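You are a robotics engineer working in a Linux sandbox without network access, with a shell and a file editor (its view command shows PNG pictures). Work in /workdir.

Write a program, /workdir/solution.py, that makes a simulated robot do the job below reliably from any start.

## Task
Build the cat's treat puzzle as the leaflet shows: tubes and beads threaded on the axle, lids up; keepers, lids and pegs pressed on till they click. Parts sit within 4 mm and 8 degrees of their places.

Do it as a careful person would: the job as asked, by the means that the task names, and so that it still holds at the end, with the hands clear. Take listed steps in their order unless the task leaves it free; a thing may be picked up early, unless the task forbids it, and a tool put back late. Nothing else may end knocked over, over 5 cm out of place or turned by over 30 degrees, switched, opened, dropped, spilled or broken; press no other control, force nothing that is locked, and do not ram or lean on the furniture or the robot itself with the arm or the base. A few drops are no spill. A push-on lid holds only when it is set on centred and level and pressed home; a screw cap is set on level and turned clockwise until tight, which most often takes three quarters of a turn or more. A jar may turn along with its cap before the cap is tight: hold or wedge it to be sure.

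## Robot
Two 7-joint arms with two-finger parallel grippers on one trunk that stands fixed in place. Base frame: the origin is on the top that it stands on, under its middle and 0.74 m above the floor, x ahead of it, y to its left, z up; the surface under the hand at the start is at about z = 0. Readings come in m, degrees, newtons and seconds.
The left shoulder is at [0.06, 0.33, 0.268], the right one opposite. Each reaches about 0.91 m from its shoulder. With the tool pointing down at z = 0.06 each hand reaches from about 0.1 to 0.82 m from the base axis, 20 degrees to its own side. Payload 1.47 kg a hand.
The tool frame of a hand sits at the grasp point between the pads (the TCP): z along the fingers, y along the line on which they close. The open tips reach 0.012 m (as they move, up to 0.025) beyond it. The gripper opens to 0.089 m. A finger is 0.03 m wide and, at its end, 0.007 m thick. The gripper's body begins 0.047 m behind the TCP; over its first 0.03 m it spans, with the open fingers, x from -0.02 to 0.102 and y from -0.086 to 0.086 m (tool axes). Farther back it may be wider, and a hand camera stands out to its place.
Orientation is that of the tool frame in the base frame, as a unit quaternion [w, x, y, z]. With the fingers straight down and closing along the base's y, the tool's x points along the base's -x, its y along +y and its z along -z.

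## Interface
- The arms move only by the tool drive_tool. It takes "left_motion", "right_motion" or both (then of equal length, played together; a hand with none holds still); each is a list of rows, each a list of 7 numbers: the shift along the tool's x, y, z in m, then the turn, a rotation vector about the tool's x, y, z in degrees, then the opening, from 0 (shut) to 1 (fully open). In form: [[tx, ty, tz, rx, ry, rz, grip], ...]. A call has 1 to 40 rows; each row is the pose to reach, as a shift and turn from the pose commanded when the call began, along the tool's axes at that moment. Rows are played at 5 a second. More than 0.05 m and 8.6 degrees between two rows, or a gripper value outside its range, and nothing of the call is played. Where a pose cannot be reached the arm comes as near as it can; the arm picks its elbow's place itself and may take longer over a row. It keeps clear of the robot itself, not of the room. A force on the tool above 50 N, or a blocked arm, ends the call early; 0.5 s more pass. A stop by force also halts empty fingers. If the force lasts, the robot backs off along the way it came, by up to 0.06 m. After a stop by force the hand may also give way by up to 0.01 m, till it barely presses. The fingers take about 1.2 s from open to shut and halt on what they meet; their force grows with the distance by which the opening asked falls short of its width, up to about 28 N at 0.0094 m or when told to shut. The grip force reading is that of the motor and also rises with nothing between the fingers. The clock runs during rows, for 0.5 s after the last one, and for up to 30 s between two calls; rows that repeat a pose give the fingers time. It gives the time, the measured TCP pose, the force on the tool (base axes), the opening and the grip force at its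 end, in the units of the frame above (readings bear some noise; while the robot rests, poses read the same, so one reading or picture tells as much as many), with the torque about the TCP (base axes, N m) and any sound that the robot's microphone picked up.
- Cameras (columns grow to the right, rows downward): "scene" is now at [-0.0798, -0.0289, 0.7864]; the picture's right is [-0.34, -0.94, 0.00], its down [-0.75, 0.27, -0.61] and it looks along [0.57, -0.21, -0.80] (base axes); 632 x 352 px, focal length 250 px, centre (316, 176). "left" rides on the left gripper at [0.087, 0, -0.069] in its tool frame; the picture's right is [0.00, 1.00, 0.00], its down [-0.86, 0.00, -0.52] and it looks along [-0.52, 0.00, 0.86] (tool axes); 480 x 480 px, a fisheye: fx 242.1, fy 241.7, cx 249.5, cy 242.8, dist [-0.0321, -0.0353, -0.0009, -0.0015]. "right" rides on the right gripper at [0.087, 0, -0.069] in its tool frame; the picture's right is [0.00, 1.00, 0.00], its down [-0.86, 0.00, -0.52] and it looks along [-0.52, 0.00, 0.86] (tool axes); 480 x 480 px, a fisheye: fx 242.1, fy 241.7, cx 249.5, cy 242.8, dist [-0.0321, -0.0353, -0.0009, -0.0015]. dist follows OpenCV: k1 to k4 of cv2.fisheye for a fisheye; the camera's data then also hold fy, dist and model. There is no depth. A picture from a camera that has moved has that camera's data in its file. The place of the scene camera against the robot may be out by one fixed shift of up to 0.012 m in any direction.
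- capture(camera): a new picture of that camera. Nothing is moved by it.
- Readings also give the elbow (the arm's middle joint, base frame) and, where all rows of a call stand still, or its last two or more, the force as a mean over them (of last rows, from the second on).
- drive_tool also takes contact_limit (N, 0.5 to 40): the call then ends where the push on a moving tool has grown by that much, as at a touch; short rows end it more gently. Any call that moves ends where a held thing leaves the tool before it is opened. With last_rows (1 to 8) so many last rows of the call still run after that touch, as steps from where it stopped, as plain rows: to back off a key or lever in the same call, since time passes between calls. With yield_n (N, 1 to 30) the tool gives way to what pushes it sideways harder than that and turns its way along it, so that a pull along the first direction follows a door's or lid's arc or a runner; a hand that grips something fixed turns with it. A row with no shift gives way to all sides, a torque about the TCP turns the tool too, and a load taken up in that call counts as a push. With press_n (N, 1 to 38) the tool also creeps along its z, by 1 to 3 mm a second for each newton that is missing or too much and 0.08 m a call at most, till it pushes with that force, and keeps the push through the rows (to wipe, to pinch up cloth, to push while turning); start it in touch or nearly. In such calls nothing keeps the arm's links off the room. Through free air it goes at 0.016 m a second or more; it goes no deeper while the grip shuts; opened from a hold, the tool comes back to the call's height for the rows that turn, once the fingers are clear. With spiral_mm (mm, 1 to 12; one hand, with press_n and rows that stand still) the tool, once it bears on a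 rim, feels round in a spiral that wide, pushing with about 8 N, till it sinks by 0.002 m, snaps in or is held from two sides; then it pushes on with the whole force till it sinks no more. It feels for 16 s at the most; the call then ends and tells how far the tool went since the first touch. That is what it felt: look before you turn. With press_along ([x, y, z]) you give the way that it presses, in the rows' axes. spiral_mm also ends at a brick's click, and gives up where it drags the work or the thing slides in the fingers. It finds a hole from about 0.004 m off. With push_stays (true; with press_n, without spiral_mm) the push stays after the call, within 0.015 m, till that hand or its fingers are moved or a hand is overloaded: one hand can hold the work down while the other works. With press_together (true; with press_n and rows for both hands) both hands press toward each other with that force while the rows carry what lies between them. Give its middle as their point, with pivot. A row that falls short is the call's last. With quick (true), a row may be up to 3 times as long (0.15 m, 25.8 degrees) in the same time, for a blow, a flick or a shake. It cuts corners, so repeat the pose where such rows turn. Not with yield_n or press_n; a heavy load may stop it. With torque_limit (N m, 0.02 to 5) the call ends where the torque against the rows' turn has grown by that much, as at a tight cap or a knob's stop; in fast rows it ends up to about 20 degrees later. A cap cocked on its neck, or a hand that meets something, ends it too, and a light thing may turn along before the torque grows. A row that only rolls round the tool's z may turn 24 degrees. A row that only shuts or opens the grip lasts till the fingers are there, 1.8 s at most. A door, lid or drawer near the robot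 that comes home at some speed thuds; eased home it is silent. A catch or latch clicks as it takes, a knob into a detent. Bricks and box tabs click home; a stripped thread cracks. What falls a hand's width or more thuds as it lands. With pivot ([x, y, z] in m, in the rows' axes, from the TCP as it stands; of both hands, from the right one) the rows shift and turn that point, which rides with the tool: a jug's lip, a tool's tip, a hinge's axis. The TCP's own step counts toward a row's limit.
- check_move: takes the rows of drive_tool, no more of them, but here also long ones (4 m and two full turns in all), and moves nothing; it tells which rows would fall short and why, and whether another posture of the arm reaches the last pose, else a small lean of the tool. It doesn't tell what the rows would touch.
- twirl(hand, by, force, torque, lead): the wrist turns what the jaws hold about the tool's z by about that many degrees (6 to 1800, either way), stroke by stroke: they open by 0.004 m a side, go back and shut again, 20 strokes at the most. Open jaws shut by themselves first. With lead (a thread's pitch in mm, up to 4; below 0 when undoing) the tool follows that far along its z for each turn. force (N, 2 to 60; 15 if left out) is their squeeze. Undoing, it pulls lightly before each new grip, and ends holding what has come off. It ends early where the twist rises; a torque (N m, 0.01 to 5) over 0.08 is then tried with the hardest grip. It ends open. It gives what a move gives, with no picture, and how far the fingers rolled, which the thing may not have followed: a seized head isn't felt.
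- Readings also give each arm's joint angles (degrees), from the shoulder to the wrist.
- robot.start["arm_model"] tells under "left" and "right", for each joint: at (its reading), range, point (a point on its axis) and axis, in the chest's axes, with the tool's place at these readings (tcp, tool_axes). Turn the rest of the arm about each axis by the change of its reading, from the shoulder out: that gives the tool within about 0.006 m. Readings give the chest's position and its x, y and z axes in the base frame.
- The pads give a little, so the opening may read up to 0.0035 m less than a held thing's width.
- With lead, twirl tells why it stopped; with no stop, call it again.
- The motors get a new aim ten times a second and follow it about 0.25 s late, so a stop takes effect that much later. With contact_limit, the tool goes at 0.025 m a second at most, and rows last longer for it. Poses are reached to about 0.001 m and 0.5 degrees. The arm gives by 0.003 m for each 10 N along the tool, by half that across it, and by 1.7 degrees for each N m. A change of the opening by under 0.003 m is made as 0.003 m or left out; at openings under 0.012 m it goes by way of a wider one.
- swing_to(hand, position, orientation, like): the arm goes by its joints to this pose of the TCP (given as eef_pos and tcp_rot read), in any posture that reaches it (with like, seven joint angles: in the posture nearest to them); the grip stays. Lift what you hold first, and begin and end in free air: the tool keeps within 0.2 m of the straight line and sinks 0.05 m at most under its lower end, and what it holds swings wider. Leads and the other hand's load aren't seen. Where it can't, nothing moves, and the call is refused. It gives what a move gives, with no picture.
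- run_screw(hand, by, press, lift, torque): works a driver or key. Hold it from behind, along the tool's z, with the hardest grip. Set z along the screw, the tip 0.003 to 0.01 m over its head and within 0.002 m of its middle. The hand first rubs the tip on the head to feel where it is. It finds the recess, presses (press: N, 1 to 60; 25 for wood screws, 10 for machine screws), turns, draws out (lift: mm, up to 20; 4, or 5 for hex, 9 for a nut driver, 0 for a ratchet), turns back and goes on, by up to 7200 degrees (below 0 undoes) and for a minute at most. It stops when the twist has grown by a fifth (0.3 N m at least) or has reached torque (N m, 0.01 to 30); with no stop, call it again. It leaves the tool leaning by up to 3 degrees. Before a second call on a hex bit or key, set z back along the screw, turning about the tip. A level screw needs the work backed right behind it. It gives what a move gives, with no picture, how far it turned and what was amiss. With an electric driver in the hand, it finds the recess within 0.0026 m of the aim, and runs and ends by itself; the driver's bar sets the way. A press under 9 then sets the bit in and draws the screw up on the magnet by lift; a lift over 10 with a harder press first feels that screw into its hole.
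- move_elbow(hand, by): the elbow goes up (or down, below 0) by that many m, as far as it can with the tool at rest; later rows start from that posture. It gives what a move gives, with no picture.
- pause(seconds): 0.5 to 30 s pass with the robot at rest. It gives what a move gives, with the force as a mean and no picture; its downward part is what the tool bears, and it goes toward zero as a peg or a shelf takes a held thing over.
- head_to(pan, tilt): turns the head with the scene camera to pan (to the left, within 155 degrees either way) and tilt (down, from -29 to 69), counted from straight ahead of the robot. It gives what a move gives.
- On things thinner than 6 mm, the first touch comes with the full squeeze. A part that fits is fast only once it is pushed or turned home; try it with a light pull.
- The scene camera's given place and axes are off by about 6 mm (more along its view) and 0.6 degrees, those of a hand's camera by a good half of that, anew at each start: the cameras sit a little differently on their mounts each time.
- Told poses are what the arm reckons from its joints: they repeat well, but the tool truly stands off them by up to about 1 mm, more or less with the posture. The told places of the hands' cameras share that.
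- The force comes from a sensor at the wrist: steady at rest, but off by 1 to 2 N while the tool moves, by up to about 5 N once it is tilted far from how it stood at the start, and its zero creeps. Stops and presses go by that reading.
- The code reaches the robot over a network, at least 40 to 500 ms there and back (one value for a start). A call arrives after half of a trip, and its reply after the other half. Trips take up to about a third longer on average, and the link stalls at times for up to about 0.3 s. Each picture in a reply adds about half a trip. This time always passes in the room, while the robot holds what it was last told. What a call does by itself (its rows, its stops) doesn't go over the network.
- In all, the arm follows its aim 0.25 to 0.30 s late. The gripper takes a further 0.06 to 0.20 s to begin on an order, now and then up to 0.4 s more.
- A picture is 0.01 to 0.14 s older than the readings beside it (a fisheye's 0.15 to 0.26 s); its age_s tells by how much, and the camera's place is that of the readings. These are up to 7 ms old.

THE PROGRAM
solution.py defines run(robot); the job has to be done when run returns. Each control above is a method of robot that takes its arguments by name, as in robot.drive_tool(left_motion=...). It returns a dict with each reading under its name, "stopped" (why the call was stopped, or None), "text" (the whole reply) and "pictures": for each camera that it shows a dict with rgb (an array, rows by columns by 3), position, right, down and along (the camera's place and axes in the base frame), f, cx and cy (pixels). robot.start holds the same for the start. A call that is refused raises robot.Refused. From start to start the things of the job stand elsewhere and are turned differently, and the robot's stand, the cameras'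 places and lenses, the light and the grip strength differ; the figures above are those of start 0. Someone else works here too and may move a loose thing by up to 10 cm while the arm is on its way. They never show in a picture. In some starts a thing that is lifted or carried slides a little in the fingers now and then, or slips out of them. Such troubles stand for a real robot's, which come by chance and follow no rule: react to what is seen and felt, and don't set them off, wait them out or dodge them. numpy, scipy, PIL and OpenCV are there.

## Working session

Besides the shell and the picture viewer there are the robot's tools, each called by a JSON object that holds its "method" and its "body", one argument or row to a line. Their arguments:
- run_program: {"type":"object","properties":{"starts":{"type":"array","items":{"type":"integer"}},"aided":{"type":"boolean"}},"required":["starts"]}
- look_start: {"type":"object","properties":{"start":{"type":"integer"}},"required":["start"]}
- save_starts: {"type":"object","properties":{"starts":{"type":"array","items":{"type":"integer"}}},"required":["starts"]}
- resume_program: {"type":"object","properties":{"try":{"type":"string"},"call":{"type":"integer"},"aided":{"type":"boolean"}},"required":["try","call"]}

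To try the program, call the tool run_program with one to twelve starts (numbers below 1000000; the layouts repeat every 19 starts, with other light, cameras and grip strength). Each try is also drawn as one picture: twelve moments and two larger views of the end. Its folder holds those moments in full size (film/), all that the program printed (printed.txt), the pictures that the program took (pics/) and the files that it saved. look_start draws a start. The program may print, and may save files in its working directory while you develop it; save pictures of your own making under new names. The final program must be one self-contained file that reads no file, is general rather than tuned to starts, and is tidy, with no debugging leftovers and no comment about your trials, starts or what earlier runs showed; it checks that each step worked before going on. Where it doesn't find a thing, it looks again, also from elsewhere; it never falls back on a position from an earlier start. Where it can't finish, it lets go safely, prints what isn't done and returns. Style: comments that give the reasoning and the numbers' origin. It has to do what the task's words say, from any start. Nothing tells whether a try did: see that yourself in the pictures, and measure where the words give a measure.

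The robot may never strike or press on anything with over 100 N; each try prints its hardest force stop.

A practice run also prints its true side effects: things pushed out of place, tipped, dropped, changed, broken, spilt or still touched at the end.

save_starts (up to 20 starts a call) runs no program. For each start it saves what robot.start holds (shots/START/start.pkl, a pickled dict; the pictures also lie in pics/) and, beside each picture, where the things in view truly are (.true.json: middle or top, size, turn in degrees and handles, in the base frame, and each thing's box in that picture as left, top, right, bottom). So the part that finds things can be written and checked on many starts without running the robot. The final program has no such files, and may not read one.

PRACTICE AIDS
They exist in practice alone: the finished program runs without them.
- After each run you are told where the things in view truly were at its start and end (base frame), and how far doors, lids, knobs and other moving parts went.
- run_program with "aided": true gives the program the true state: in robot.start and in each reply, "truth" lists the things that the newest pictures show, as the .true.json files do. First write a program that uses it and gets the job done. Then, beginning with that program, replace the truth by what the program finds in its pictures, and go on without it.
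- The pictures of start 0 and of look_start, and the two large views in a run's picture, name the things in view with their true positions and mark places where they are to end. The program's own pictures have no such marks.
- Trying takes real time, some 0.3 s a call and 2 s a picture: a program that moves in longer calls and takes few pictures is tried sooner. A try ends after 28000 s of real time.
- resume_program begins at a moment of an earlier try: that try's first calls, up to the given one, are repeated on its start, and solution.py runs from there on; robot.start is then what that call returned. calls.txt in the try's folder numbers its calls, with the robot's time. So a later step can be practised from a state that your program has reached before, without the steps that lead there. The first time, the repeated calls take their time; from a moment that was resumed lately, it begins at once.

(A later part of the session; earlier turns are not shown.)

View /workdir/v/a.png

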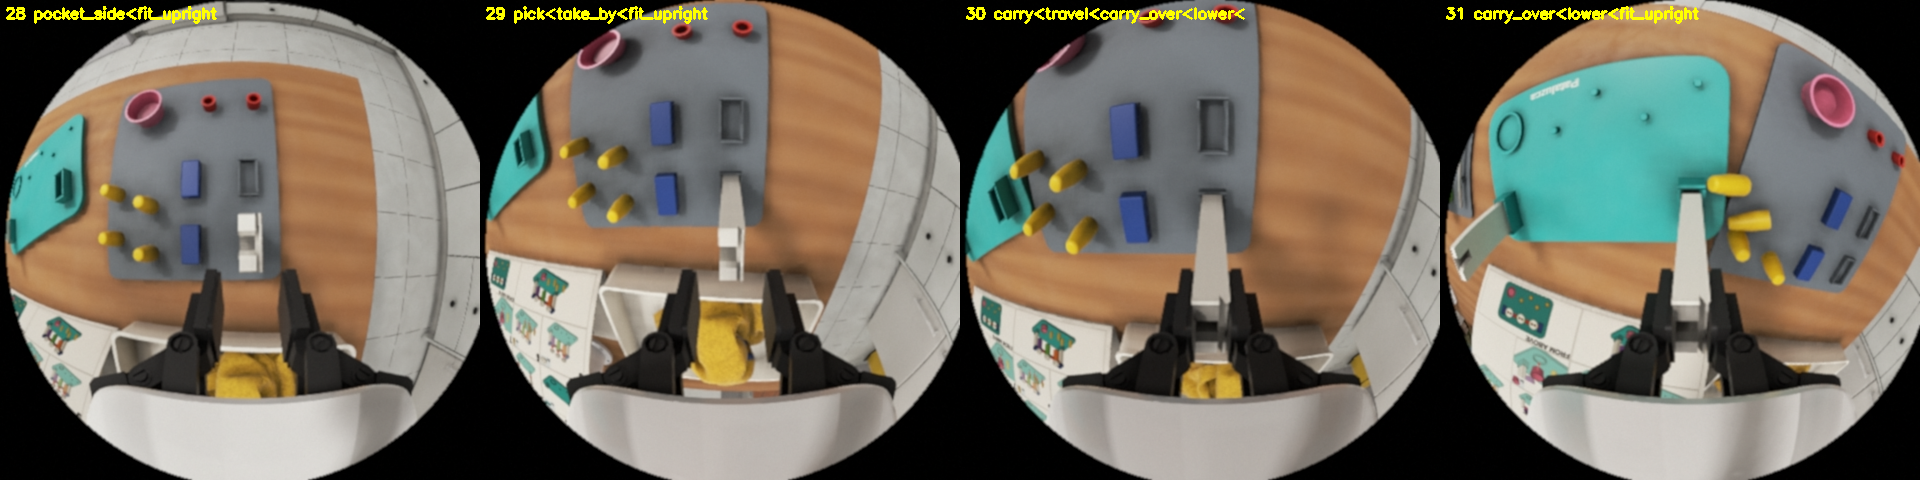

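```bash
cd /workdir/dev; wc -l core.py parts.py motion.py job.py dbg.py; cat core.py
```

```text
   452 core.py
   229 parts.py
   250 motion.py
   944 job.py
   105 dbg.py
  1980 total
from functools import cached_property
from itertools import compress, product

import cv2
import numpy as np
from scipy.spatial import ConvexHull, cKDTree
from scipy.spatial.transform import Rotation

MM = 0.001
X, Y, Z = np.eye(3)


# ---------------------------------------------------------------- geometry

def turn(axis, degrees):
    return Rotation.from_rotvec(np.asarray(axis) * np.radians(degrees)).as_matrix()


def nearest_rotation(m):
    u, _, v = np.linalg.svd(m)
    return u @ v


def wrap(degrees, period=360.0):
    return (degrees + period / 2) % period - period / 2


def unit(v):
    return v / np.linalg.norm(v, axis=-1, keepdims=True)


def thinned(points, spacing):
    cells = (points / spacing).round() @ (1, 1e3, 1e6)
    return points[np.sort(np.unique(cells, return_index=True)[1])]


class Relief:
    """Height of the highest of some points within 20 mm of each place, in cells of 5 mm round the robot."""

    def __init__(self, points, floor):
        heights = np.full((560, 560), floor, np.float32)
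        np.maximum.at(heights, self.cells(points), points[:, 2])
        self.heights = cv2.dilate(heights, cv2.getStructuringElement(cv2.MORPH_ELLIPSE, (9, 9)))

    @staticmethod
    def cells(points):
        return tuple((points[..., k] / 0.005 + 280.5).astype(int) for k in (0, 1))

    def depth(self, points):
        return self.heights[self.cells(points)] - points[..., 2]


def cheapest_lanes(costs):
    """The lane to take at each station (row of costs), starting and ending in the middle one. Swerving costs extra."""
    lanes = np.arange(costs.shape[1])
    middle = len(lanes) // 2
    total, sources = np.where(lanes == middle, 0, np.inf), []
    for row in costs[1:]:
        options = total[:, None] + row * (1 + 0.15 * (lanes - lanes[:, None]) ** 2)
        sources.append(options.argmin(0))
        total = options.min(0)
    way = [middle]
    for source in sources[::-1]:
        way.append(source[way[-1]])
    return np.array(way[::-1]) - middle, total[middle]


class Pose:
    """A rigid placement. a * b composes two; a * points places points."""

    def __init__(self, p=(0, 0, 0), R=np.eye(3)):
        self.p, self.R = np.array(p, float), np.array(R, float)

    def __mul__(self, other):
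        if isinstance(other, Pose):
            return Pose(self.p + self.R @ other.p, self.R @ other.R)
        return np.asarray(other, float) @ self.R.T + self.p

    def inverse(self):
        return Pose(-self.R.T @ self.p, self.R.T)

    def shifted(self, by):
        return Pose(self.p + by, self.R)

    def nudged(self, six):
        """Shifted and turned (rotation vector, radians) in its own axes."""
        return self * Pose(six[:3], Rotation.from_rotvec(six[3:]).as_matrix())

    @property
    def yaw(self):
        return np.degrees(np.arctan2(self.R[1, 0], self.R[0, 0]))

    @property
    def tilt(self):
        return np.degrees(np.arccos(np.clip(self.R[2, 2], -1, 1)))


def standing(p, yaw=0.0):
    return Pose(p, turn(Z, yaw))


class Solid:
    """A convex piece of a part, from its corner points in mm."""

    def __init__(self, corners):
        self.corners = np.array(corners, float) * MM
        hull = ConvexHull(self.corners)
        self.faces, self.triangles = hull.equations, hull.simplices
        self.planes = np.unique(self.faces.round(7), axis=0)
        edges = [(i, j, *np.delete(hull.simplices[i], k))
                 for i, beside in enumerate(hull.neighbors) for k, j in enumerate(beside)
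                 if i < j and self.faces[i, :3] @ self.faces[j, :3] < 0.99999]
        self.edges = np.array(edges)

    @cached_property
    def skin(self):
        """Points on it, some 6 mm apart. Those on its corners and edges come first, so that thinning keeps them."""
        points = [self.corners]
        for a, b in self.corners[self.edges[:, 2:]]:
            points.append(np.linspace(a, b, int(np.linalg.norm(b - a) / 0.006) + 2))
        for a, b, c in self.corners[self.triangles]:
            count = int(np.linalg.norm([b - a, c - b, a - c], axis=1).max() / 0.006) + 1
            i, j = np.triu_indices(count + 1)
            points.append(a + np.outer(j / count, b - a) + np.outer(i / count, c - b))
        return thinned(np.vstack(points), 0.003)

    def moved(self, pose):
        return Solid(pose * self.corners / MM)

    def rim(self, eye, spacing):
        """Points on the outline as seen from eye, and the way out of it at each."""
        facing = self.faces[:, :3] @ eye + self.faces[:, 3] > 0
        edges = self.edges[facing[self.edges[:, 0]] != facing[self.edges[:, 1]]]
        a, b = self.corners[edges[:, 2]], self.corners[edges[:, 3]]
        out = unit(np.cross(a - eye, b - a))
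        out *= np.sign(((a - self.corners.mean(0)) * out).sum(1))[:, None]
        length = np.linalg.norm(b - a, axis=1)
        end = np.cumsum(length)
        at = np.arange(spacing / 2, length.sum(), spacing)
        i = np.searchsorted(end, at)
        return b[i] + (a - b)[i] * ((end[i] - at) / length[i])[:, None], out[i]

    def blocks(self, eye, points, reach=np.inf):
        """Which lines of sight from eye through points meet the solid (reach 1: before the point)."""
        height = self.planes[:, :3] @ eye + self.planes[:, 3]
        rate = (points - eye) @ self.planes[:, :3].T + 1e-12
        t = -height / rate
        enter = np.where(rate < 0, t, 0).max(1, initial=0)
        leave = np.where(rate > 0, t, reach).min(1, initial=reach)
        return enter < leave

    def distance(self, points):
        """How far the points lie outside the solid, at least; below 0 inside it."""
        return (points @ self.planes[:, :3].T + self.planes[:, 3]).max(-1)


def box(x, y, z):
    return Solid([(a, b, c) for a in x for b in y for c in z])


def lathe(profile, axis=2, at=(0, 0, 0)):
    """A round solid from (place along the axis, radius) pairs."""
    a = np.radians(np.arange(0, 360, 10))
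    rings = np.vstack([np.c_[r * np.cos(a), r * np.sin(a), np.full(len(a), h)] for h, r in profile])
    return Solid(np.roll(rings, axis - 2, axis=1) + at)


def slab(x, y, profile):
    """A plate with rounded corners, centred at plus and minus x and y, from (height, radius) pairs."""
    a = np.radians(np.linspace(0, 90, 10))
    return Solid([(i * (x + r * c), j * (y + r * s), h)
                  for c, s in zip(np.cos(a), np.sin(a)) for i in (-1, 1) for j in (-1, 1) for h, r in profile])


# ---------------------------------------------------------------- pictures

TCP_FROM_CAMERA = np.array([0, 0.039, 0.104])


class View:
    """A hand camera's fisheye picture. The camera is placed by the TCP's reading, from which its told place
    strays by a millimetre or two with the posture; mount corrects for how it sits on the hand."""

    def __init__(self, picture, hand, mount):
        self.rgb = picture["rgb"].astype(np.float32)
        axes = nearest_rotation(np.array([picture["right"], picture["down"], picture["along"]]).T)
        self.hand, self.told = hand, Pose(hand.p - axes @ TCP_FROM_CAMERA, axes)
        self.focal = np.array([picture["f"], picture["fy"]])
        self.centre = np.array([picture["cx"], picture["cy"]])
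        self.lens = np.r_[picture["dist"][::-1], 1.0]
        self.mount = mount
        self.screens = []

    @property
    def eye(self):
        return self.told.nudged(self.mount)

    def project(self, points, eye=None):
        q = (eye or self.eye).inverse() * points
        side = np.hypot(q[..., 0], q[..., 1]) + 1e-12
        angle = np.minimum(np.arctan2(side, q[..., 2]), 1.4)
        return q[..., :2] * (angle * np.polyval(self.lens, angle ** 2) / side)[..., None] * self.focal + self.centre

    def rays(self, pixels):
        q = (np.asarray(pixels, float) - self.centre) / self.focal
        bent = np.hypot(q[..., 0], q[..., 1]) + 1e-12
        angle = bent
        for _ in range(10):
            angle = bent / np.polyval(self.lens, np.minimum(angle, 1.4) ** 2)
        return np.concatenate([q * (np.sin(angle) / bent)[..., None], np.cos(angle)[..., None]], -1) @ self.eye.R.T

    def at_height(self, pixels, z):
        rays, eye = self.rays(pixels), self.eye.p
        return eye + rays * ((z - eye[2]) / np.minimum(rays[..., 2], -1e-3))[..., None]

    def sample(self, pixels):
        p = pixels.astype(np.float32).reshape(len(pixels), -1, 2)
        return cv2.remap(self.rgb, p[..., 0], p[..., 1], cv2.INTER_LINEAR).reshape(*pixels.shape[:-1], 3)

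    def shows(self, points, patch):
        """Which points lie inside the picture's circle, and not behind the hand or a part of another kind."""
        eye = self.eye
        pixels = self.project(points, eye)
        shown = (np.linalg.norm(pixels - self.centre, axis=1) < 232) & (abs(pixels - 239.5) < 235).all(1)
        for solids, pose, patches in self.screens:
            back = pose.inverse()
            for solid in () if patch in patches else solids:
                shown &= ~solid.blocks(back * eye.p, back * points, 1.0)
        return shown


def hsv(rgb):
    h = cv2.cvtColor(rgb.reshape(-1, 1, 3) / np.float32(255), cv2.COLOR_RGB2HSV).reshape(rgb.shape)
    return h[..., 0], h[..., 1], h[..., 2]


def ramp(x, low, high):
    return np.clip((x - low) / (high - low), 0, 1)


def tint(hue, spread, pale, deep):
    """A soft test for a colour: hue within spread degrees, saturation from pale (0) to deep (1), not black."""
    def test(rgb):
        h, s, v = hsv(rgb)
        return ramp(abs(wrap(h - hue)), spread + 5, spread - 5) * ramp(s, pale, deep) * ramp(v, 0.05, 0.11)
    return test


def whiteness(rgb):
    """Rises by 1 from the grey mat to white plastic, which is about 1.7 times as bright in any light."""
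    return np.log(np.maximum(rgb.min(-1), 50)) / np.log(1.7)


def magenta(rgb):
    """Red and blue against green, which neither the light's colour nor the wood's glow changes:
    about 0 for wood and mat, 0.3 for the pink cup, 0.5 to 1.2 for the purple tube."""
    r, g, b = np.moveaxis(rgb + 5, -1, 0)
    return np.log(r * b / g ** 2)


def pinkness(rgb):
    return ramp(magenta(rgb), -0.15, 0.45)


def purpleness(rgb):
    """The red beads are as high in magenta, but have no more blue than green."""
    return ramp(magenta(rgb), 0.1, 0.65) * ramp(rgb[..., 2] / (rgb[..., 1] + 5), 0.8, 1.1)


def blueness(rgb):
    """Rises by 1 from the mat to a keeper, and as much from wood to a keeper's side that is black with shade."""
    r, g, b = np.moveaxis(np.log(rgb + 8), -1, 0)
    return np.maximum(b - g - 2 * np.maximum(r - g - 0.2, 0), -0.3) / 0.45


def orangeness(rgb):
    """Orange plastic has the hue of the wooden top, but is deeper and brighter: twice as much of both together."""
    h, s, v = hsv(rgb)
    return ramp(abs(wrap(h - 25)), 20, 10) * np.log(np.maximum(s * s * v / 0.08, 1)) / 0.8


def tealness(rgb):
    """0 for wood, mat and white, 1 to 2 for the base's top, a third of that for its sides."""
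    return np.maximum(rgb[..., 1] - rgb[..., 0], 0) / 60


def darkness(rgb):
    return -np.log(np.maximum(rgb.max(-1), 15))


def greyness(rgb):
    """Rises by about 1 from the wooden top to steel, whatever the colour of the light."""
    return np.log((rgb[..., 2] + 10) / (rgb[..., 0] + 10)) / 0.6


class Patch:
    """Solids that stand out in a picture by a colour. Their outline is trusted only above the height lit
    and where the solids in covers don't hide it."""

    def __init__(self, solids, colour, lit=-np.inf, covers=()):
        self.solids, self.colour, self.lit, self.covers = solids, colour, lit * MM, covers
        self.corners = np.vstack([solid.corners for solid in solids])
        self.middle = (self.corners.min(0) + self.corners.max(0)) / 2

    def outline(self, view, pose):
        """Points of the outline in the part's frame, their pixels and the outward normals there."""
        eye = pose.inverse() * view.eye.p
        spacing = 2.5 * np.linalg.norm(eye - self.middle) / view.focal[0]
        points, outs = [], []
        for solid in self.solids:
            p, out = solid.rim(eye, spacing)
            free = p[:, 2] > self.lit
            for other in self.solids:
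                if other is not solid:
                    free &= ~other.blocks(eye, p + out * spacing * 0.4)
            for other in self.covers:
                free &= ~other.blocks(eye, p, 1.0)
            points.append(p[free])
            outs.append(out[free])
        points, outs = np.vstack(points), np.vstack(outs)
        shown = view.shows(pose * points, self)
        points, outs = points[shown], outs[shown]
        pixels = view.project(pose * points)
        along = view.project(pose * (points + 1e-4 * unit(np.cross(points - eye, outs)))) - pixels
        normals = unit(along[:, ::-1] * (1, -1))
        normals *= np.sign(((view.project(pose * (points + 1e-4 * outs)) - pixels) * normals).sum(1))[:, None]
        return points, pixels, normals

    def edges(self, view, pose, reach):
        """Where the picture shows the outline, searched reach pixels to either side of the model's."""
        points, pixels, normals = self.outline(view, pose)
        if not len(points):
            return points, pixels, normals, 0
        steps = np.arange(-reach - 4, reach + 4.1, 0.5)
        line = pixels[:, None] + normals[:, None] * steps[:, None]
        aside = normals[:, None, ::-1] * (0.8, -0.8)
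        strip = (view.sample(line - aside) + view.sample(line) + view.sample(line + aside)) / 3
        window = np.lib.stride_tricks.sliding_window_view
        own = window(self.colour(strip), 17, axis=1)
        colours = window(strip, 17, axis=1)
        change = np.linalg.norm(colours[..., 5:8].mean(-1) - colours[..., 9:12].mean(-1), axis=-1)
        drop = own[..., 3:7].mean(-1) - own[..., 10:14].mean(-1)
        merit = drop * np.sqrt(change) * (1 - 0.4 * (steps[8:-8] / reach) ** 2)
        rows, best = np.arange(len(points)), merit.argmax(1)
        # Blur mixes the colours of both sides; the edge lies where the mix is even.
        profile = colours[rows, best]
        inner, outer = profile[..., 3:6].mean(-1), profile[..., 11:14].mean(-1)
        span = inner - outer
        share = ((profile[..., 5:12] - outer[..., None]) * span[..., None]).sum(1) / ((span ** 2).sum(1)[:, None] + 1)
        offset = steps[8:-8][best] + 0.5 * np.clip(share, -0.2, 1.2).sum(1) - 1.75
        seen = (drop[rows, best] > 0.3) & (np.linalg.norm(span, axis=1) > 12)
        return points[seen], (pixels + normals * offset[:, None])[seen], normals[seen], len(points)


def fit(arrange, count, reaches):
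    """Lay outlines on the pictures' edges. arrange(u) gives (patch, view, pose) triples for count unknowns,
    each scaled so that 1 is a likely error. Returns u and the share of the outlines that then lies on edges."""
    u = np.zeros(count)
    for reach in reaches:
        found = [patch.edges(view, pose, reach) for patch, view, pose in arrange(u)]

        def misses(u):
            return np.concatenate([((view.project(pose * points) - pixels) * normals).sum(1)
                                   for (_, view, pose), (points, pixels, normals, _) in zip(arrange(u), found)])
        for _ in range(4):
            miss = misses(u)
            rates = np.array([misses(u + 1e-3 * e) - miss for e in np.eye(count)]) / 1e-3
            weighted = rates / (1 + (4 * miss / reach) ** 2)
            # Errors of 0.3 px that run alike along an edge: all points together count as some 30.
            doubt = 0.3 ** 2 * max(len(miss) / 30, 1)
            u = u - np.linalg.solve(weighted @ rates.T + doubt * np.eye(count), weighted @ miss + doubt * u)
    return u, (abs(misses(u)) < 1).sum() / max(sum(edges[3] for edges in found), 12)


def likeliest(fits):
    """Of (pose, match) pairs."""
    return max(fits, key=lambda fitted: fitted[1])


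def refine(patches, views, pose, slack, frame=None, reaches=(7, 3, 2)):
    """The pose that fits best and how well. slack: likely errors in mm and degrees along and about
    the axes of frame, by default the room's axes at the part's middle."""
    frame = frame or Pose(pose * patches[0].middle)
    ways = np.diag(np.r_[np.multiply(slack[:3], MM), np.radians(slack[3:])])[np.flatnonzero(slack)]
    within = frame.inverse() * pose

    def placed(u):
        return frame.nudged(u @ ways) * within

    def arrange(u):
        there = placed(u)
        return [(patch, view, there) for view in views for patch in patches]
    u, match = fit(arrange, len(ways), reaches)
    return placed(u), match


def search(patch, views, around, radius, shapes, count):
    """The count likeliest places within radius of around. shapes are poses at x = y = 0 to be tried.
    A place is likely where the part's colour fills its level cuts and stops outside them on all four sides."""
    size = np.linalg.norm(np.ptp(patch.corners, axis=0))
    cell = np.clip(size / 50, 0.0015, 0.003)

    def grid(half, z):
        line = np.arange(-round(half / cell), round(half / cell) + 1) * cell
        return np.stack(np.broadcast_arrays(line[:, None], line, z), -1)
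    middle = np.r_[around[:2], 0]
    places = grid(radius + size / 2, 0) + middle
    layers, best, choice = {}, np.full(places.shape[:2], -np.inf), np.zeros(places.shape[:2], int)
    for k, shape in enumerate(shapes):
        heights = (shape * np.maximum(patch.corners, (-1, -1, patch.lit)))[:, 2]
        contrasts = []
        for z in np.unique((heights.min() + np.ptp(heights) * np.array([0.2, 0.5, 0.8])).round(3)):
            if z not in layers:
                layers[z] = np.min([patch.colour(view.sample(view.project(places + z * Z))) for view in views], 0)
            cut = grid(size / 2 + 3 * cell, z)
            inside = np.any([solid.distance(shape.inverse() * cut) < 0 for solid in patch.solids], 0).astype(np.uint8)
            if inside.any():
                beside = cv2.dilate(inside, np.ones((5, 5))) > inside
                level = cut[..., :2] @ turn(Z, shape.yaw)[:2, :2]
                a, b = np.moveaxis(level / (abs(level[inside > 0]).max(0) + cell), -1, 0)
                sides = [beside & side for side in (a >= abs(b), -a >= abs(b), b > abs(a), -b > abs(a))]
                contrasts.append([cv2.filter2D(layers[z], -1, inside / inside.sum() - side / max(side.sum(), 1))
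                                  for side in sides])
        score = 1 - np.exp(-3 * np.mean(contrasts, 0)).mean(0)
        choice[score > best] = k
        best = np.maximum(best, score)
    peaks = (best == cv2.dilate(best, np.ones((9, 9)))) & (best > 0.1) & (np.linalg.norm(places - middle, axis=-1) < radius)
    order = np.argsort(-best[peaks])[:count]
    return [shapes[k].shifted(p) for k, p in zip(choice[peaks][order], places[peaks][order])]


def trace(views, around, radius, yaws, cell):
    """The axle by its highlight, a bright line 235 mm long at the height of around.
    Returns its pose and how well the line shows (about 1 for the axle, up to 0.6 for other bright edges)."""
    length, flank = int(0.235 / cell) | 1, round(0.0075 / cell)
    along = np.arange(-round(radius / cell) - length // 2, round(radius / cell) + length // 2 + 1) * cell
    across = np.arange(-round(radius / cell) - flank, round(radius / cell) + flank + 1) * cell
    level = np.stack(np.broadcast_arrays(along, across[:, None], 0.0), -1)
    best = None, -np.inf
    for yaw in yaws:
        places = standing(around, yaw) * level
        ridges = []
        for view in views:
            bright = cv2.blur(whiteness(view.sample(view.project(places))), (3, int(0.004 / cell) | 1))
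            ridges.append(bright[flank:-flank] - np.maximum(bright[2 * flank:], bright[:-2 * flank]))
        # The cap keeps the brightest stretch from outvoting the dimmer ends; the near end, to be gripped, counts most.
        ridge = np.tanh(np.maximum(np.min(ridges, 0), 0) / 0.35)
        score = cv2.filter2D(ridge, -1, np.linspace(1.3, 0.7, length)[None] / length)[:, length // 2:-(length // 2)]
        i, j = np.unravel_index(score.argmax(), score.shape)
        if score[i, j] > best[1]:
            best = standing(places[i + flank, j + length // 2], yaw), score[i, j]
    return best
```

```bash
cd /workdir/dev; cat parts.py
```

```text
# ---------------------------------------------------------------- the kit
# Sizes in mm, as measured on the parts. A part's origin is the middle of its foot, z up; the fingers close along y.

TOP, MAT, PLATE_TOP = LEVELS = 0.0, 0.008, 0.015
WOOD, TEAL = tint(26, 20, 0.15, 0.3), tint(175, 22, 0.12, 0.28)


class Part:
    """A kind of part in one way of resting. It looks the same when turned by period degrees (0: by any angle).
    The fingers hold it width wide, with the TCP at pinch (or as low as their tips allow) and at one of the pitches.
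    It is seen by its patches, or by those in aslant when it leans."""

    def __init__(self, name, solids, patches, width=0, pinch=(0, 0, 0), pitches=(0, -15, -30), period=180):
        self.name, self.solids, self.patches, self.period = name, solids, patches, period
        self.width, self.pinch, self.pitches = width * MM, np.array(pinch) * MM, pitches
        self.skin = thinned(np.vstack([solid.skin for solid in solids]), 0.004)
        self.height = max(solid.corners[:, 2].max() for solid in solids)
        self.kind, self.attitudes, self.aslant = self, [self], patches
        self.righted = self.tip = None

    def turned(self, R):
        """The part turned by R, and its old frame in the new one."""
        corners = np.vstack([solid.corners for solid in self.solids]) @ R.T
        tip = Pose(-corners.min(0) - np.ptp(corners, axis=0) * (0.5, 0.5, 0), R)
        return [solid.moved(tip) for solid in self.solids], tip

    def tipped(self, width, yaw=0, by=90, patches=None, period=360, **grip):
        """The part fallen over: turned by yaw, then tipped towards x. Tipping it back about y rights it."""
        solids, tip = self.turned(turn(Y, by) @ turn(Z, yaw))
        part = Part(self.name, solids, patches or [Patch(solids, self.patches[0].colour)], width, period=period, **grip)
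        part.kind, part.righted, part.tip = self.kind, self, tip
        self.kind.attitudes.append(part)
        return part

    def find(self, views, around, radius, count, leaning):
        """Parts that rest this way at about the height of around, level or perhaps leaning on something,
        in pictures from two sides: their poses and matches."""
        shapes = [standing(around[2] * Z, yaw) for yaw in range(0, self.period or 1, 15)]
        spin, found = 20 if self.period else 0, []

        def level(pose, z):
            return refine(self.patches, views, standing([*pose.p[:2], z], pose.yaw), (3, 3, 0, 0, 0, spin), reaches=(4, 2))
        for guess in search(self.patches[0], views, around, radius, shapes, count) + [Pose(around)]:
            pose, match = likeliest(refine(self.patches, views, standing(guess.p, guess.yaw + by), (4, 4, 5, 0, 0, spin))
                                    for by in range(0, self.period or 1, 20))
            fits = [level(pose, self.ground(views, pose))]
            if leaning and match > 0.25 and fits[0][1] < 0.85:
                middle = Pose(pose * self.patches[0].middle)
                leans = [np.eye(3)] + [turn(turn(Z, way) @ X, 25) for way in range(0, 360, 60)]
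                pose, match = likeliest(refine(self.aslant, views, middle * Pose(R=lean) * middle.inverse() * pose,
                                               (4, 4, 6, 12, 12, spin), reaches=(7, 4, 3, 2)) for lean in leans)
                pose = pose.shifted(max(TOP - (pose * self.skin)[:, 2].min(), 0) * Z)
                # Three more unknowns fit anything somewhat better, so that has to be by a good margin.
                fits += [(pose, match - 0.1), level(pose, min(LEVELS, key=lambda z: abs(z - pose.p[2])))]
            found.append(likeliest(fits))
        return found

    def ground(self, views, pose):
        """The height of what lies under it, told by the colour 5 mm around it."""
        a = np.radians(np.arange(0, 360, 10))
        ring = np.c_[np.cos(a), np.sin(a), 0 * a]
        ring *= (self.skin.max(0) + 0.005) / abs(ring).max(1)[:, None]
        colours = []
        for view in views:
            hidden = [solid.blocks(pose.inverse() * view.eye.p, ring) for solid in self.solids]
            colours += list(view.sample(view.project(standing([*pose.p[:2], MAT], pose.yaw) * ring))[~np.any(hidden, 0)])
        colours = np.array(colours or [(0, 0, 0)], np.float32)
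        return TOP if WOOD(colours).mean() > 0.7 else PLATE_TOP if TEAL(colours).mean() > 0.5 else MAT

    def ledges(self, views, pose):
        """Points on the mats within 7 cm of it: what no view shows as wood, where it isn't in the way itself."""
        line = np.arange(-0.07, 0.071, 0.004)
        places = np.stack(np.broadcast_arrays(pose.p[0] + line[:, None], pose.p[1] + line, MAT), -1)
        back, wood, seen = pose.inverse(), False, False
        for view in views:
            hidden = [solid.blocks(back * view.eye.p, back * places.reshape(-1, 3)) for solid in self.solids]
            free = cv2.dilate(np.any(hidden, 0).reshape(places.shape[:2]).astype(np.uint8), np.ones((3, 3))) == 0
            wood, seen = wood | free & (WOOD(view.sample(view.project(places))) > 0.3), seen | free
        return list(places[cv2.morphologyEx((seen & ~wood).astype(np.uint8), cv2.MORPH_OPEN, np.ones((3, 3))) > 0])

    def check(self, view, pose):
        """A resting part's pose and match in a picture from close by. The hand looks along a tube's hubs,
        which then don't stand out from it, so nothing tells how that is turned."""
        spin = 4 if self.period and self not in TUBES else 0
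        return refine(self.patches, [view], pose, (4, 4, 0, 0, 0, spin), reaches=(9, 4, 2))

    def clear_of_floor(self, hold):
        """A pose of the hand in the part's frame, raised until the fingertips are 1.5 mm above the floor."""
        return hold.shifted(max(0, 0.0015 - (hold * fingertips(self.width))[:, 2].min()) * Z)

    def hold(self, yaw, pitch):
        return self.clear_of_floor(tool(turn(Z, yaw if self.period < 360 else 0) @ self.pinch, yaw, pitch))

    def turning_holds(self):
        """Holds for righting it. Near the top the hand can lean by 30 degrees to the camera's side and by 70 to the
        other; so it takes the part leaning one way and sets it down leaning the other."""
        holds = [self.tip * self.clear_of_floor(self.tip.inverse() * self.hold(0, pitch)) for pitch in (30, 20)]
        return [standing((0, 0, 0), yaw) * hold for hold in holds for yaw in range(0, 360, self.period or 30)]


class Makeshift(Part):
    """A part just as it lies, for fingers that close on it across yaw."""

    def __init__(self, part, pose, yaw):
        solids, tip = part.turned(turn(Z, -yaw) @ pose.R)
        patches = [Patch([solid.moved(tip) for solid in patch.solids], patch.colour) for patch in part.aslant]
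        super().__init__(part.name, solids, patches, period=360)
        self.kind, self.pose = part.kind, pose * tip.inverse()
        self.width = 2 * max(solid.corners[:, 1].max() for solid in solids)

    def rated_holds(self):
        """Holds in which both pads reach 3 mm past its widest spots, and those lie about opposite each other.
        Each comes with a cost: for that skew, and for being shallow, off its middle or leaning."""
        points = np.vstack([solid.skin for solid in self.solids])
        spots = [points[side * points[:, 1] > self.width / 2 - 0.0006] for side in (-1, 1)]
        tips, deepest = fingertips(self.width), max(0.0015, self.height - 0.04)
        for yaw, pitch, aside, raised in product((0, 180), (0, -20, 20, -40), (0, -6, 6, -11, 11), (0, 4, 8, 12, 18)):
            ends = tool((0, 0, 0), yaw, pitch) * tips
            hold = tool((aside * MM - ends[:, 0].mean(), 0, deepest + raised * MM - ends[:, 2].min()), yaw, pitch)
            a, b = (q[(abs(q[:, 0]) < 0.012) & (q[:, 2] < tips[0, 2] - 0.003), ::2] for q in map(hold.inverse().__mul__, spots))
            skew = cKDTree(a).query(b)[0].min() / self.width if len(a) and len(b) else np.inf
            if skew < 0.4:
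                yield 100 * skew + raised + abs(aside) + abs(pitch) / 4, hold


class Rod(Part):
    """The axle, its line at height line above its origin. Steel mirrors the wood, so only its highlight stands out:
    7 mm wide, 2.5 mm above its line, 2 mm short of its ends. The patch is that at the tip."""

    def __init__(self, line, **grip):
        tip = Patch([lathe([(80, 3.4), (115.5, 3.4)], 0, (0, 0, line + 2.5))], greyness,
                    covers=[lathe([(70, 7), (92, 7)], 0, (0, 0, line))])
        super().__init__("axle", [lathe([(-117.5, 5), (117.5, 5)], 0, (0, 0, line))], [tip], width=10, **grip)
        self.line = line * MM * Z

    def find(self, views, around, radius, count, leaning):
        pose, _ = trace(views, self.line + (*around[:2], MAT), radius, np.arange(-90, 90, 2.0), 0.003)
        pose.p[2] = self.ground(views, pose.shifted(-self.line)) + self.line[2]
        pose, match = trace(views, pose.p, 0.015, pose.yaw + np.arange(-2, 2.1, 0.4), 0.001)
        return [(pose.shifted(-self.line), match)]

    def check(self, view, pose):
        pose, match = trace([view], pose.p + self.line, 0.012, pose.yaw + np.arange(-2, 2.1, 0.25), 0.0007)
        return pose.shifted(-self.line), match


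def disc(axis, at, radius):
    return lathe([(0, radius), (0.1, radius)], axis, at)


def plain(name, solids, colour, **grip):
    return Part(name, solids, [Patch(solids, colour)], **grip)


def tube(x=0):
    """x runs along the hubs."""
    return [lathe([(0, 18.5), (3, 19.7), (88, 19.8)], at=(x, 0, 0)), lathe([(x - 28, 8.8), (x + 28, 8.8)], 0, HUB / MM)]


def train():
    """The axle with its tubes and beads pushed together, as one part. Its origin is the green tube's."""
    tubes = {part: tube(75 * place) for part, place in TUBES.items()}
    solids = sum(tubes.values(), [lathe([(-117.5, 5), (117.5, 5)], 0, HUB / MM)])
    solids += [lathe([(x - 9.5, 9.2), (x + 9.5, 9.2)], 0, HUB / MM) for x in (-37.5, 37.5)]
    patches = [Patch(own, part.patches[0].colour, covers=[solid for solid in solids[1:] if solid not in own])
               for part, own in tubes.items()]
    return Part("threaded axle", solids, patches, width=40, pinch=(0, 0, 60), pitches=(0,), period=360)


HUB = np.array([0, 0, 64.4]) * MM
# Places on the base (mm), by the leaflet. The base's x runs along the axle, from the orange tube to the purple one.
SOCKET, AXLE_HEIGHT, TUBE_PITCH = np.array([115.5, 50, 15]) * MM, 0.125, 0.076
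STUDS = np.array([(-120, -68, 15), (-72, -36, 15), (-24, -68, 15), (24, -36, 15)]) * MM
RING = np.array([100, -52, 15]) * MM
SOCKETS = [box((x - 12, x + 12), (26, 74), (15, 41)) for x in (-115.5, 115.5)]
KNOBS = [lathe([(0, 4), (9, 4)], at=stud / MM) for stud in STUDS]
KNOBS += [box((23, 27), (-3, 3), (0, 7)).moved(standing(RING, yaw)) for yaw in range(0, 360, 15)]
# The plate's sides fade into their shadow, so only its top face is traced.
BASE = Part("base", [slab(120, 70, [(0, 30), (15, 30)])] + SOCKETS + KNOBS,
            [Patch([slab(120, 70, [(13.6, 30), (15, 28.6)])], tealness, covers=SOCKETS)])
POST = box((-20, 20), (-8, 8), (0, 128))
UPRIGHT = Part("upright", [POST], [Patch([POST], whiteness, lit=8)], width=16, pinch=(0, 0, 100))
KEEPER = plain("keeper", [box((-11.3, 11.3), (-23.3, 23.3), (0, 14.5))], blueness, width=47)
LID = Part("lid", [lathe([(0, 23), (13, 23)])],
           [Patch([lathe([(11.8, 23), (13, 23)])], whiteness),
            Patch([disc(2, (x, 0, 13), 4.6) for x in (-8.7, 8.7)], darkness)], width=46)
PEG = plain("peg", [lathe([(0, 9.85), (12, 10.45), (30, 9.5), (44, 6.4)])], tint(49, 13, 0.42, 0.58), width=21, period=0)
BEAD = plain("bead", [lathe([(0, 9.2), (19, 9.2)])], tint(1, 12, 0.28, 0.44),
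             width=18.4, pinch=(-7, 0, 0), pitches=(-45,), period=0)
CUP = plain("cup", [lathe([(0, 21.2), (6, 21.2)]), lathe([(6, 21.2), (34.5, 28)])], pinkness,
            width=55.5, pinch=(0, 0, 31), period=0)
ORANGE, GREEN, PURPLE = (plain(name + " tube", tube(), colour, width=40, pinch=(0, 0, 60)) for name, colour in
                         (("orange", orangeness), ("green", tint(95, 28, 0.28, 0.44)), ("purple", purpleness)))
TUBES = {GREEN: 0, ORANGE: -1, PURPLE: 1}
TRAIN = train()
AXLE = Rod(15, pinch=(-117.5, 0, 15), pitches=(-30,))
STRAY_AXLE = Rod(5)
STRAY_AXLE.kind = AXLE
AXLE.attitudes.append(STRAY_AXLE)
# What stays on the mats: the uprights' holders and the axle's cradles.
STANDS = {UPRIGHT: [box((-24, 24), (-12, 12), (0, 15))], AXLE: [box((x - 5, x + 5), (-9, 9), (0, 18)) for x in (-70, 70)]}

# The ways in which a part may come to rest when it is dropped.
for _tube in TUBES:
    _tube.tipped(56, yaw=90, pinch=(20.4, 0, 20))
PEG.tipped(21)
CUP.tipped(55.5, by=79, pinch=(14, 0, 27)).tipped(55.5, by=101, period=0)
LID.tipped(46).tipped(46, period=180, patches=[
    LID.patches[0], Patch([disc(2, (x, 0, 6), 4.6) for x in (-8.7, 8.7)], darkness)])
for _lid in LID.attitudes:
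    _lid.aslant = [Patch(_lid.solids, whiteness)] + _lid.patches[1:]
KEEPER.tipped(22.6, yaw=90)
UPRIGHT.tipped(16, pinch=(36, 0, 20))
# On their heads, these two have the outline that they have on their feet; only a look at their tops tells.
UPENDED = {KEEPER: KEEPER.tipped(47).tipped(47, period=180),
           UPRIGHT: UPRIGHT.tipped(40, yaw=90, pinch=(36, 0, 0)).tipped(40, period=180, pinch=(0, 0, 100))}
for _part in UPENDED:
    _part.attitudes.remove(UPENDED[_part])
# A bead on its side is threaded as it lies.
LYING_BEAD = BEAD.tipped(18.4, period=180, pinch=(-7, 0, 0))
LYING_BEAD.righted = None

# A frame at the axle's free end, x pointing back along it.
AXLE_TIP = Pose(AXLE.line + 0.1175 * X, turn(Z, 180))
# What is threaded: a frame in the middle of the bore, x along it, and the bore's length.
BORES = {**{part: (Pose(HUB), 0.056) for part in TUBES},
         BEAD: (Pose(0.0095 * Z, turn(Z, 180) @ turn(Y, 90)), 0.019), LYING_BEAD: (Pose(0.0092 * Z), 0.019)}
```

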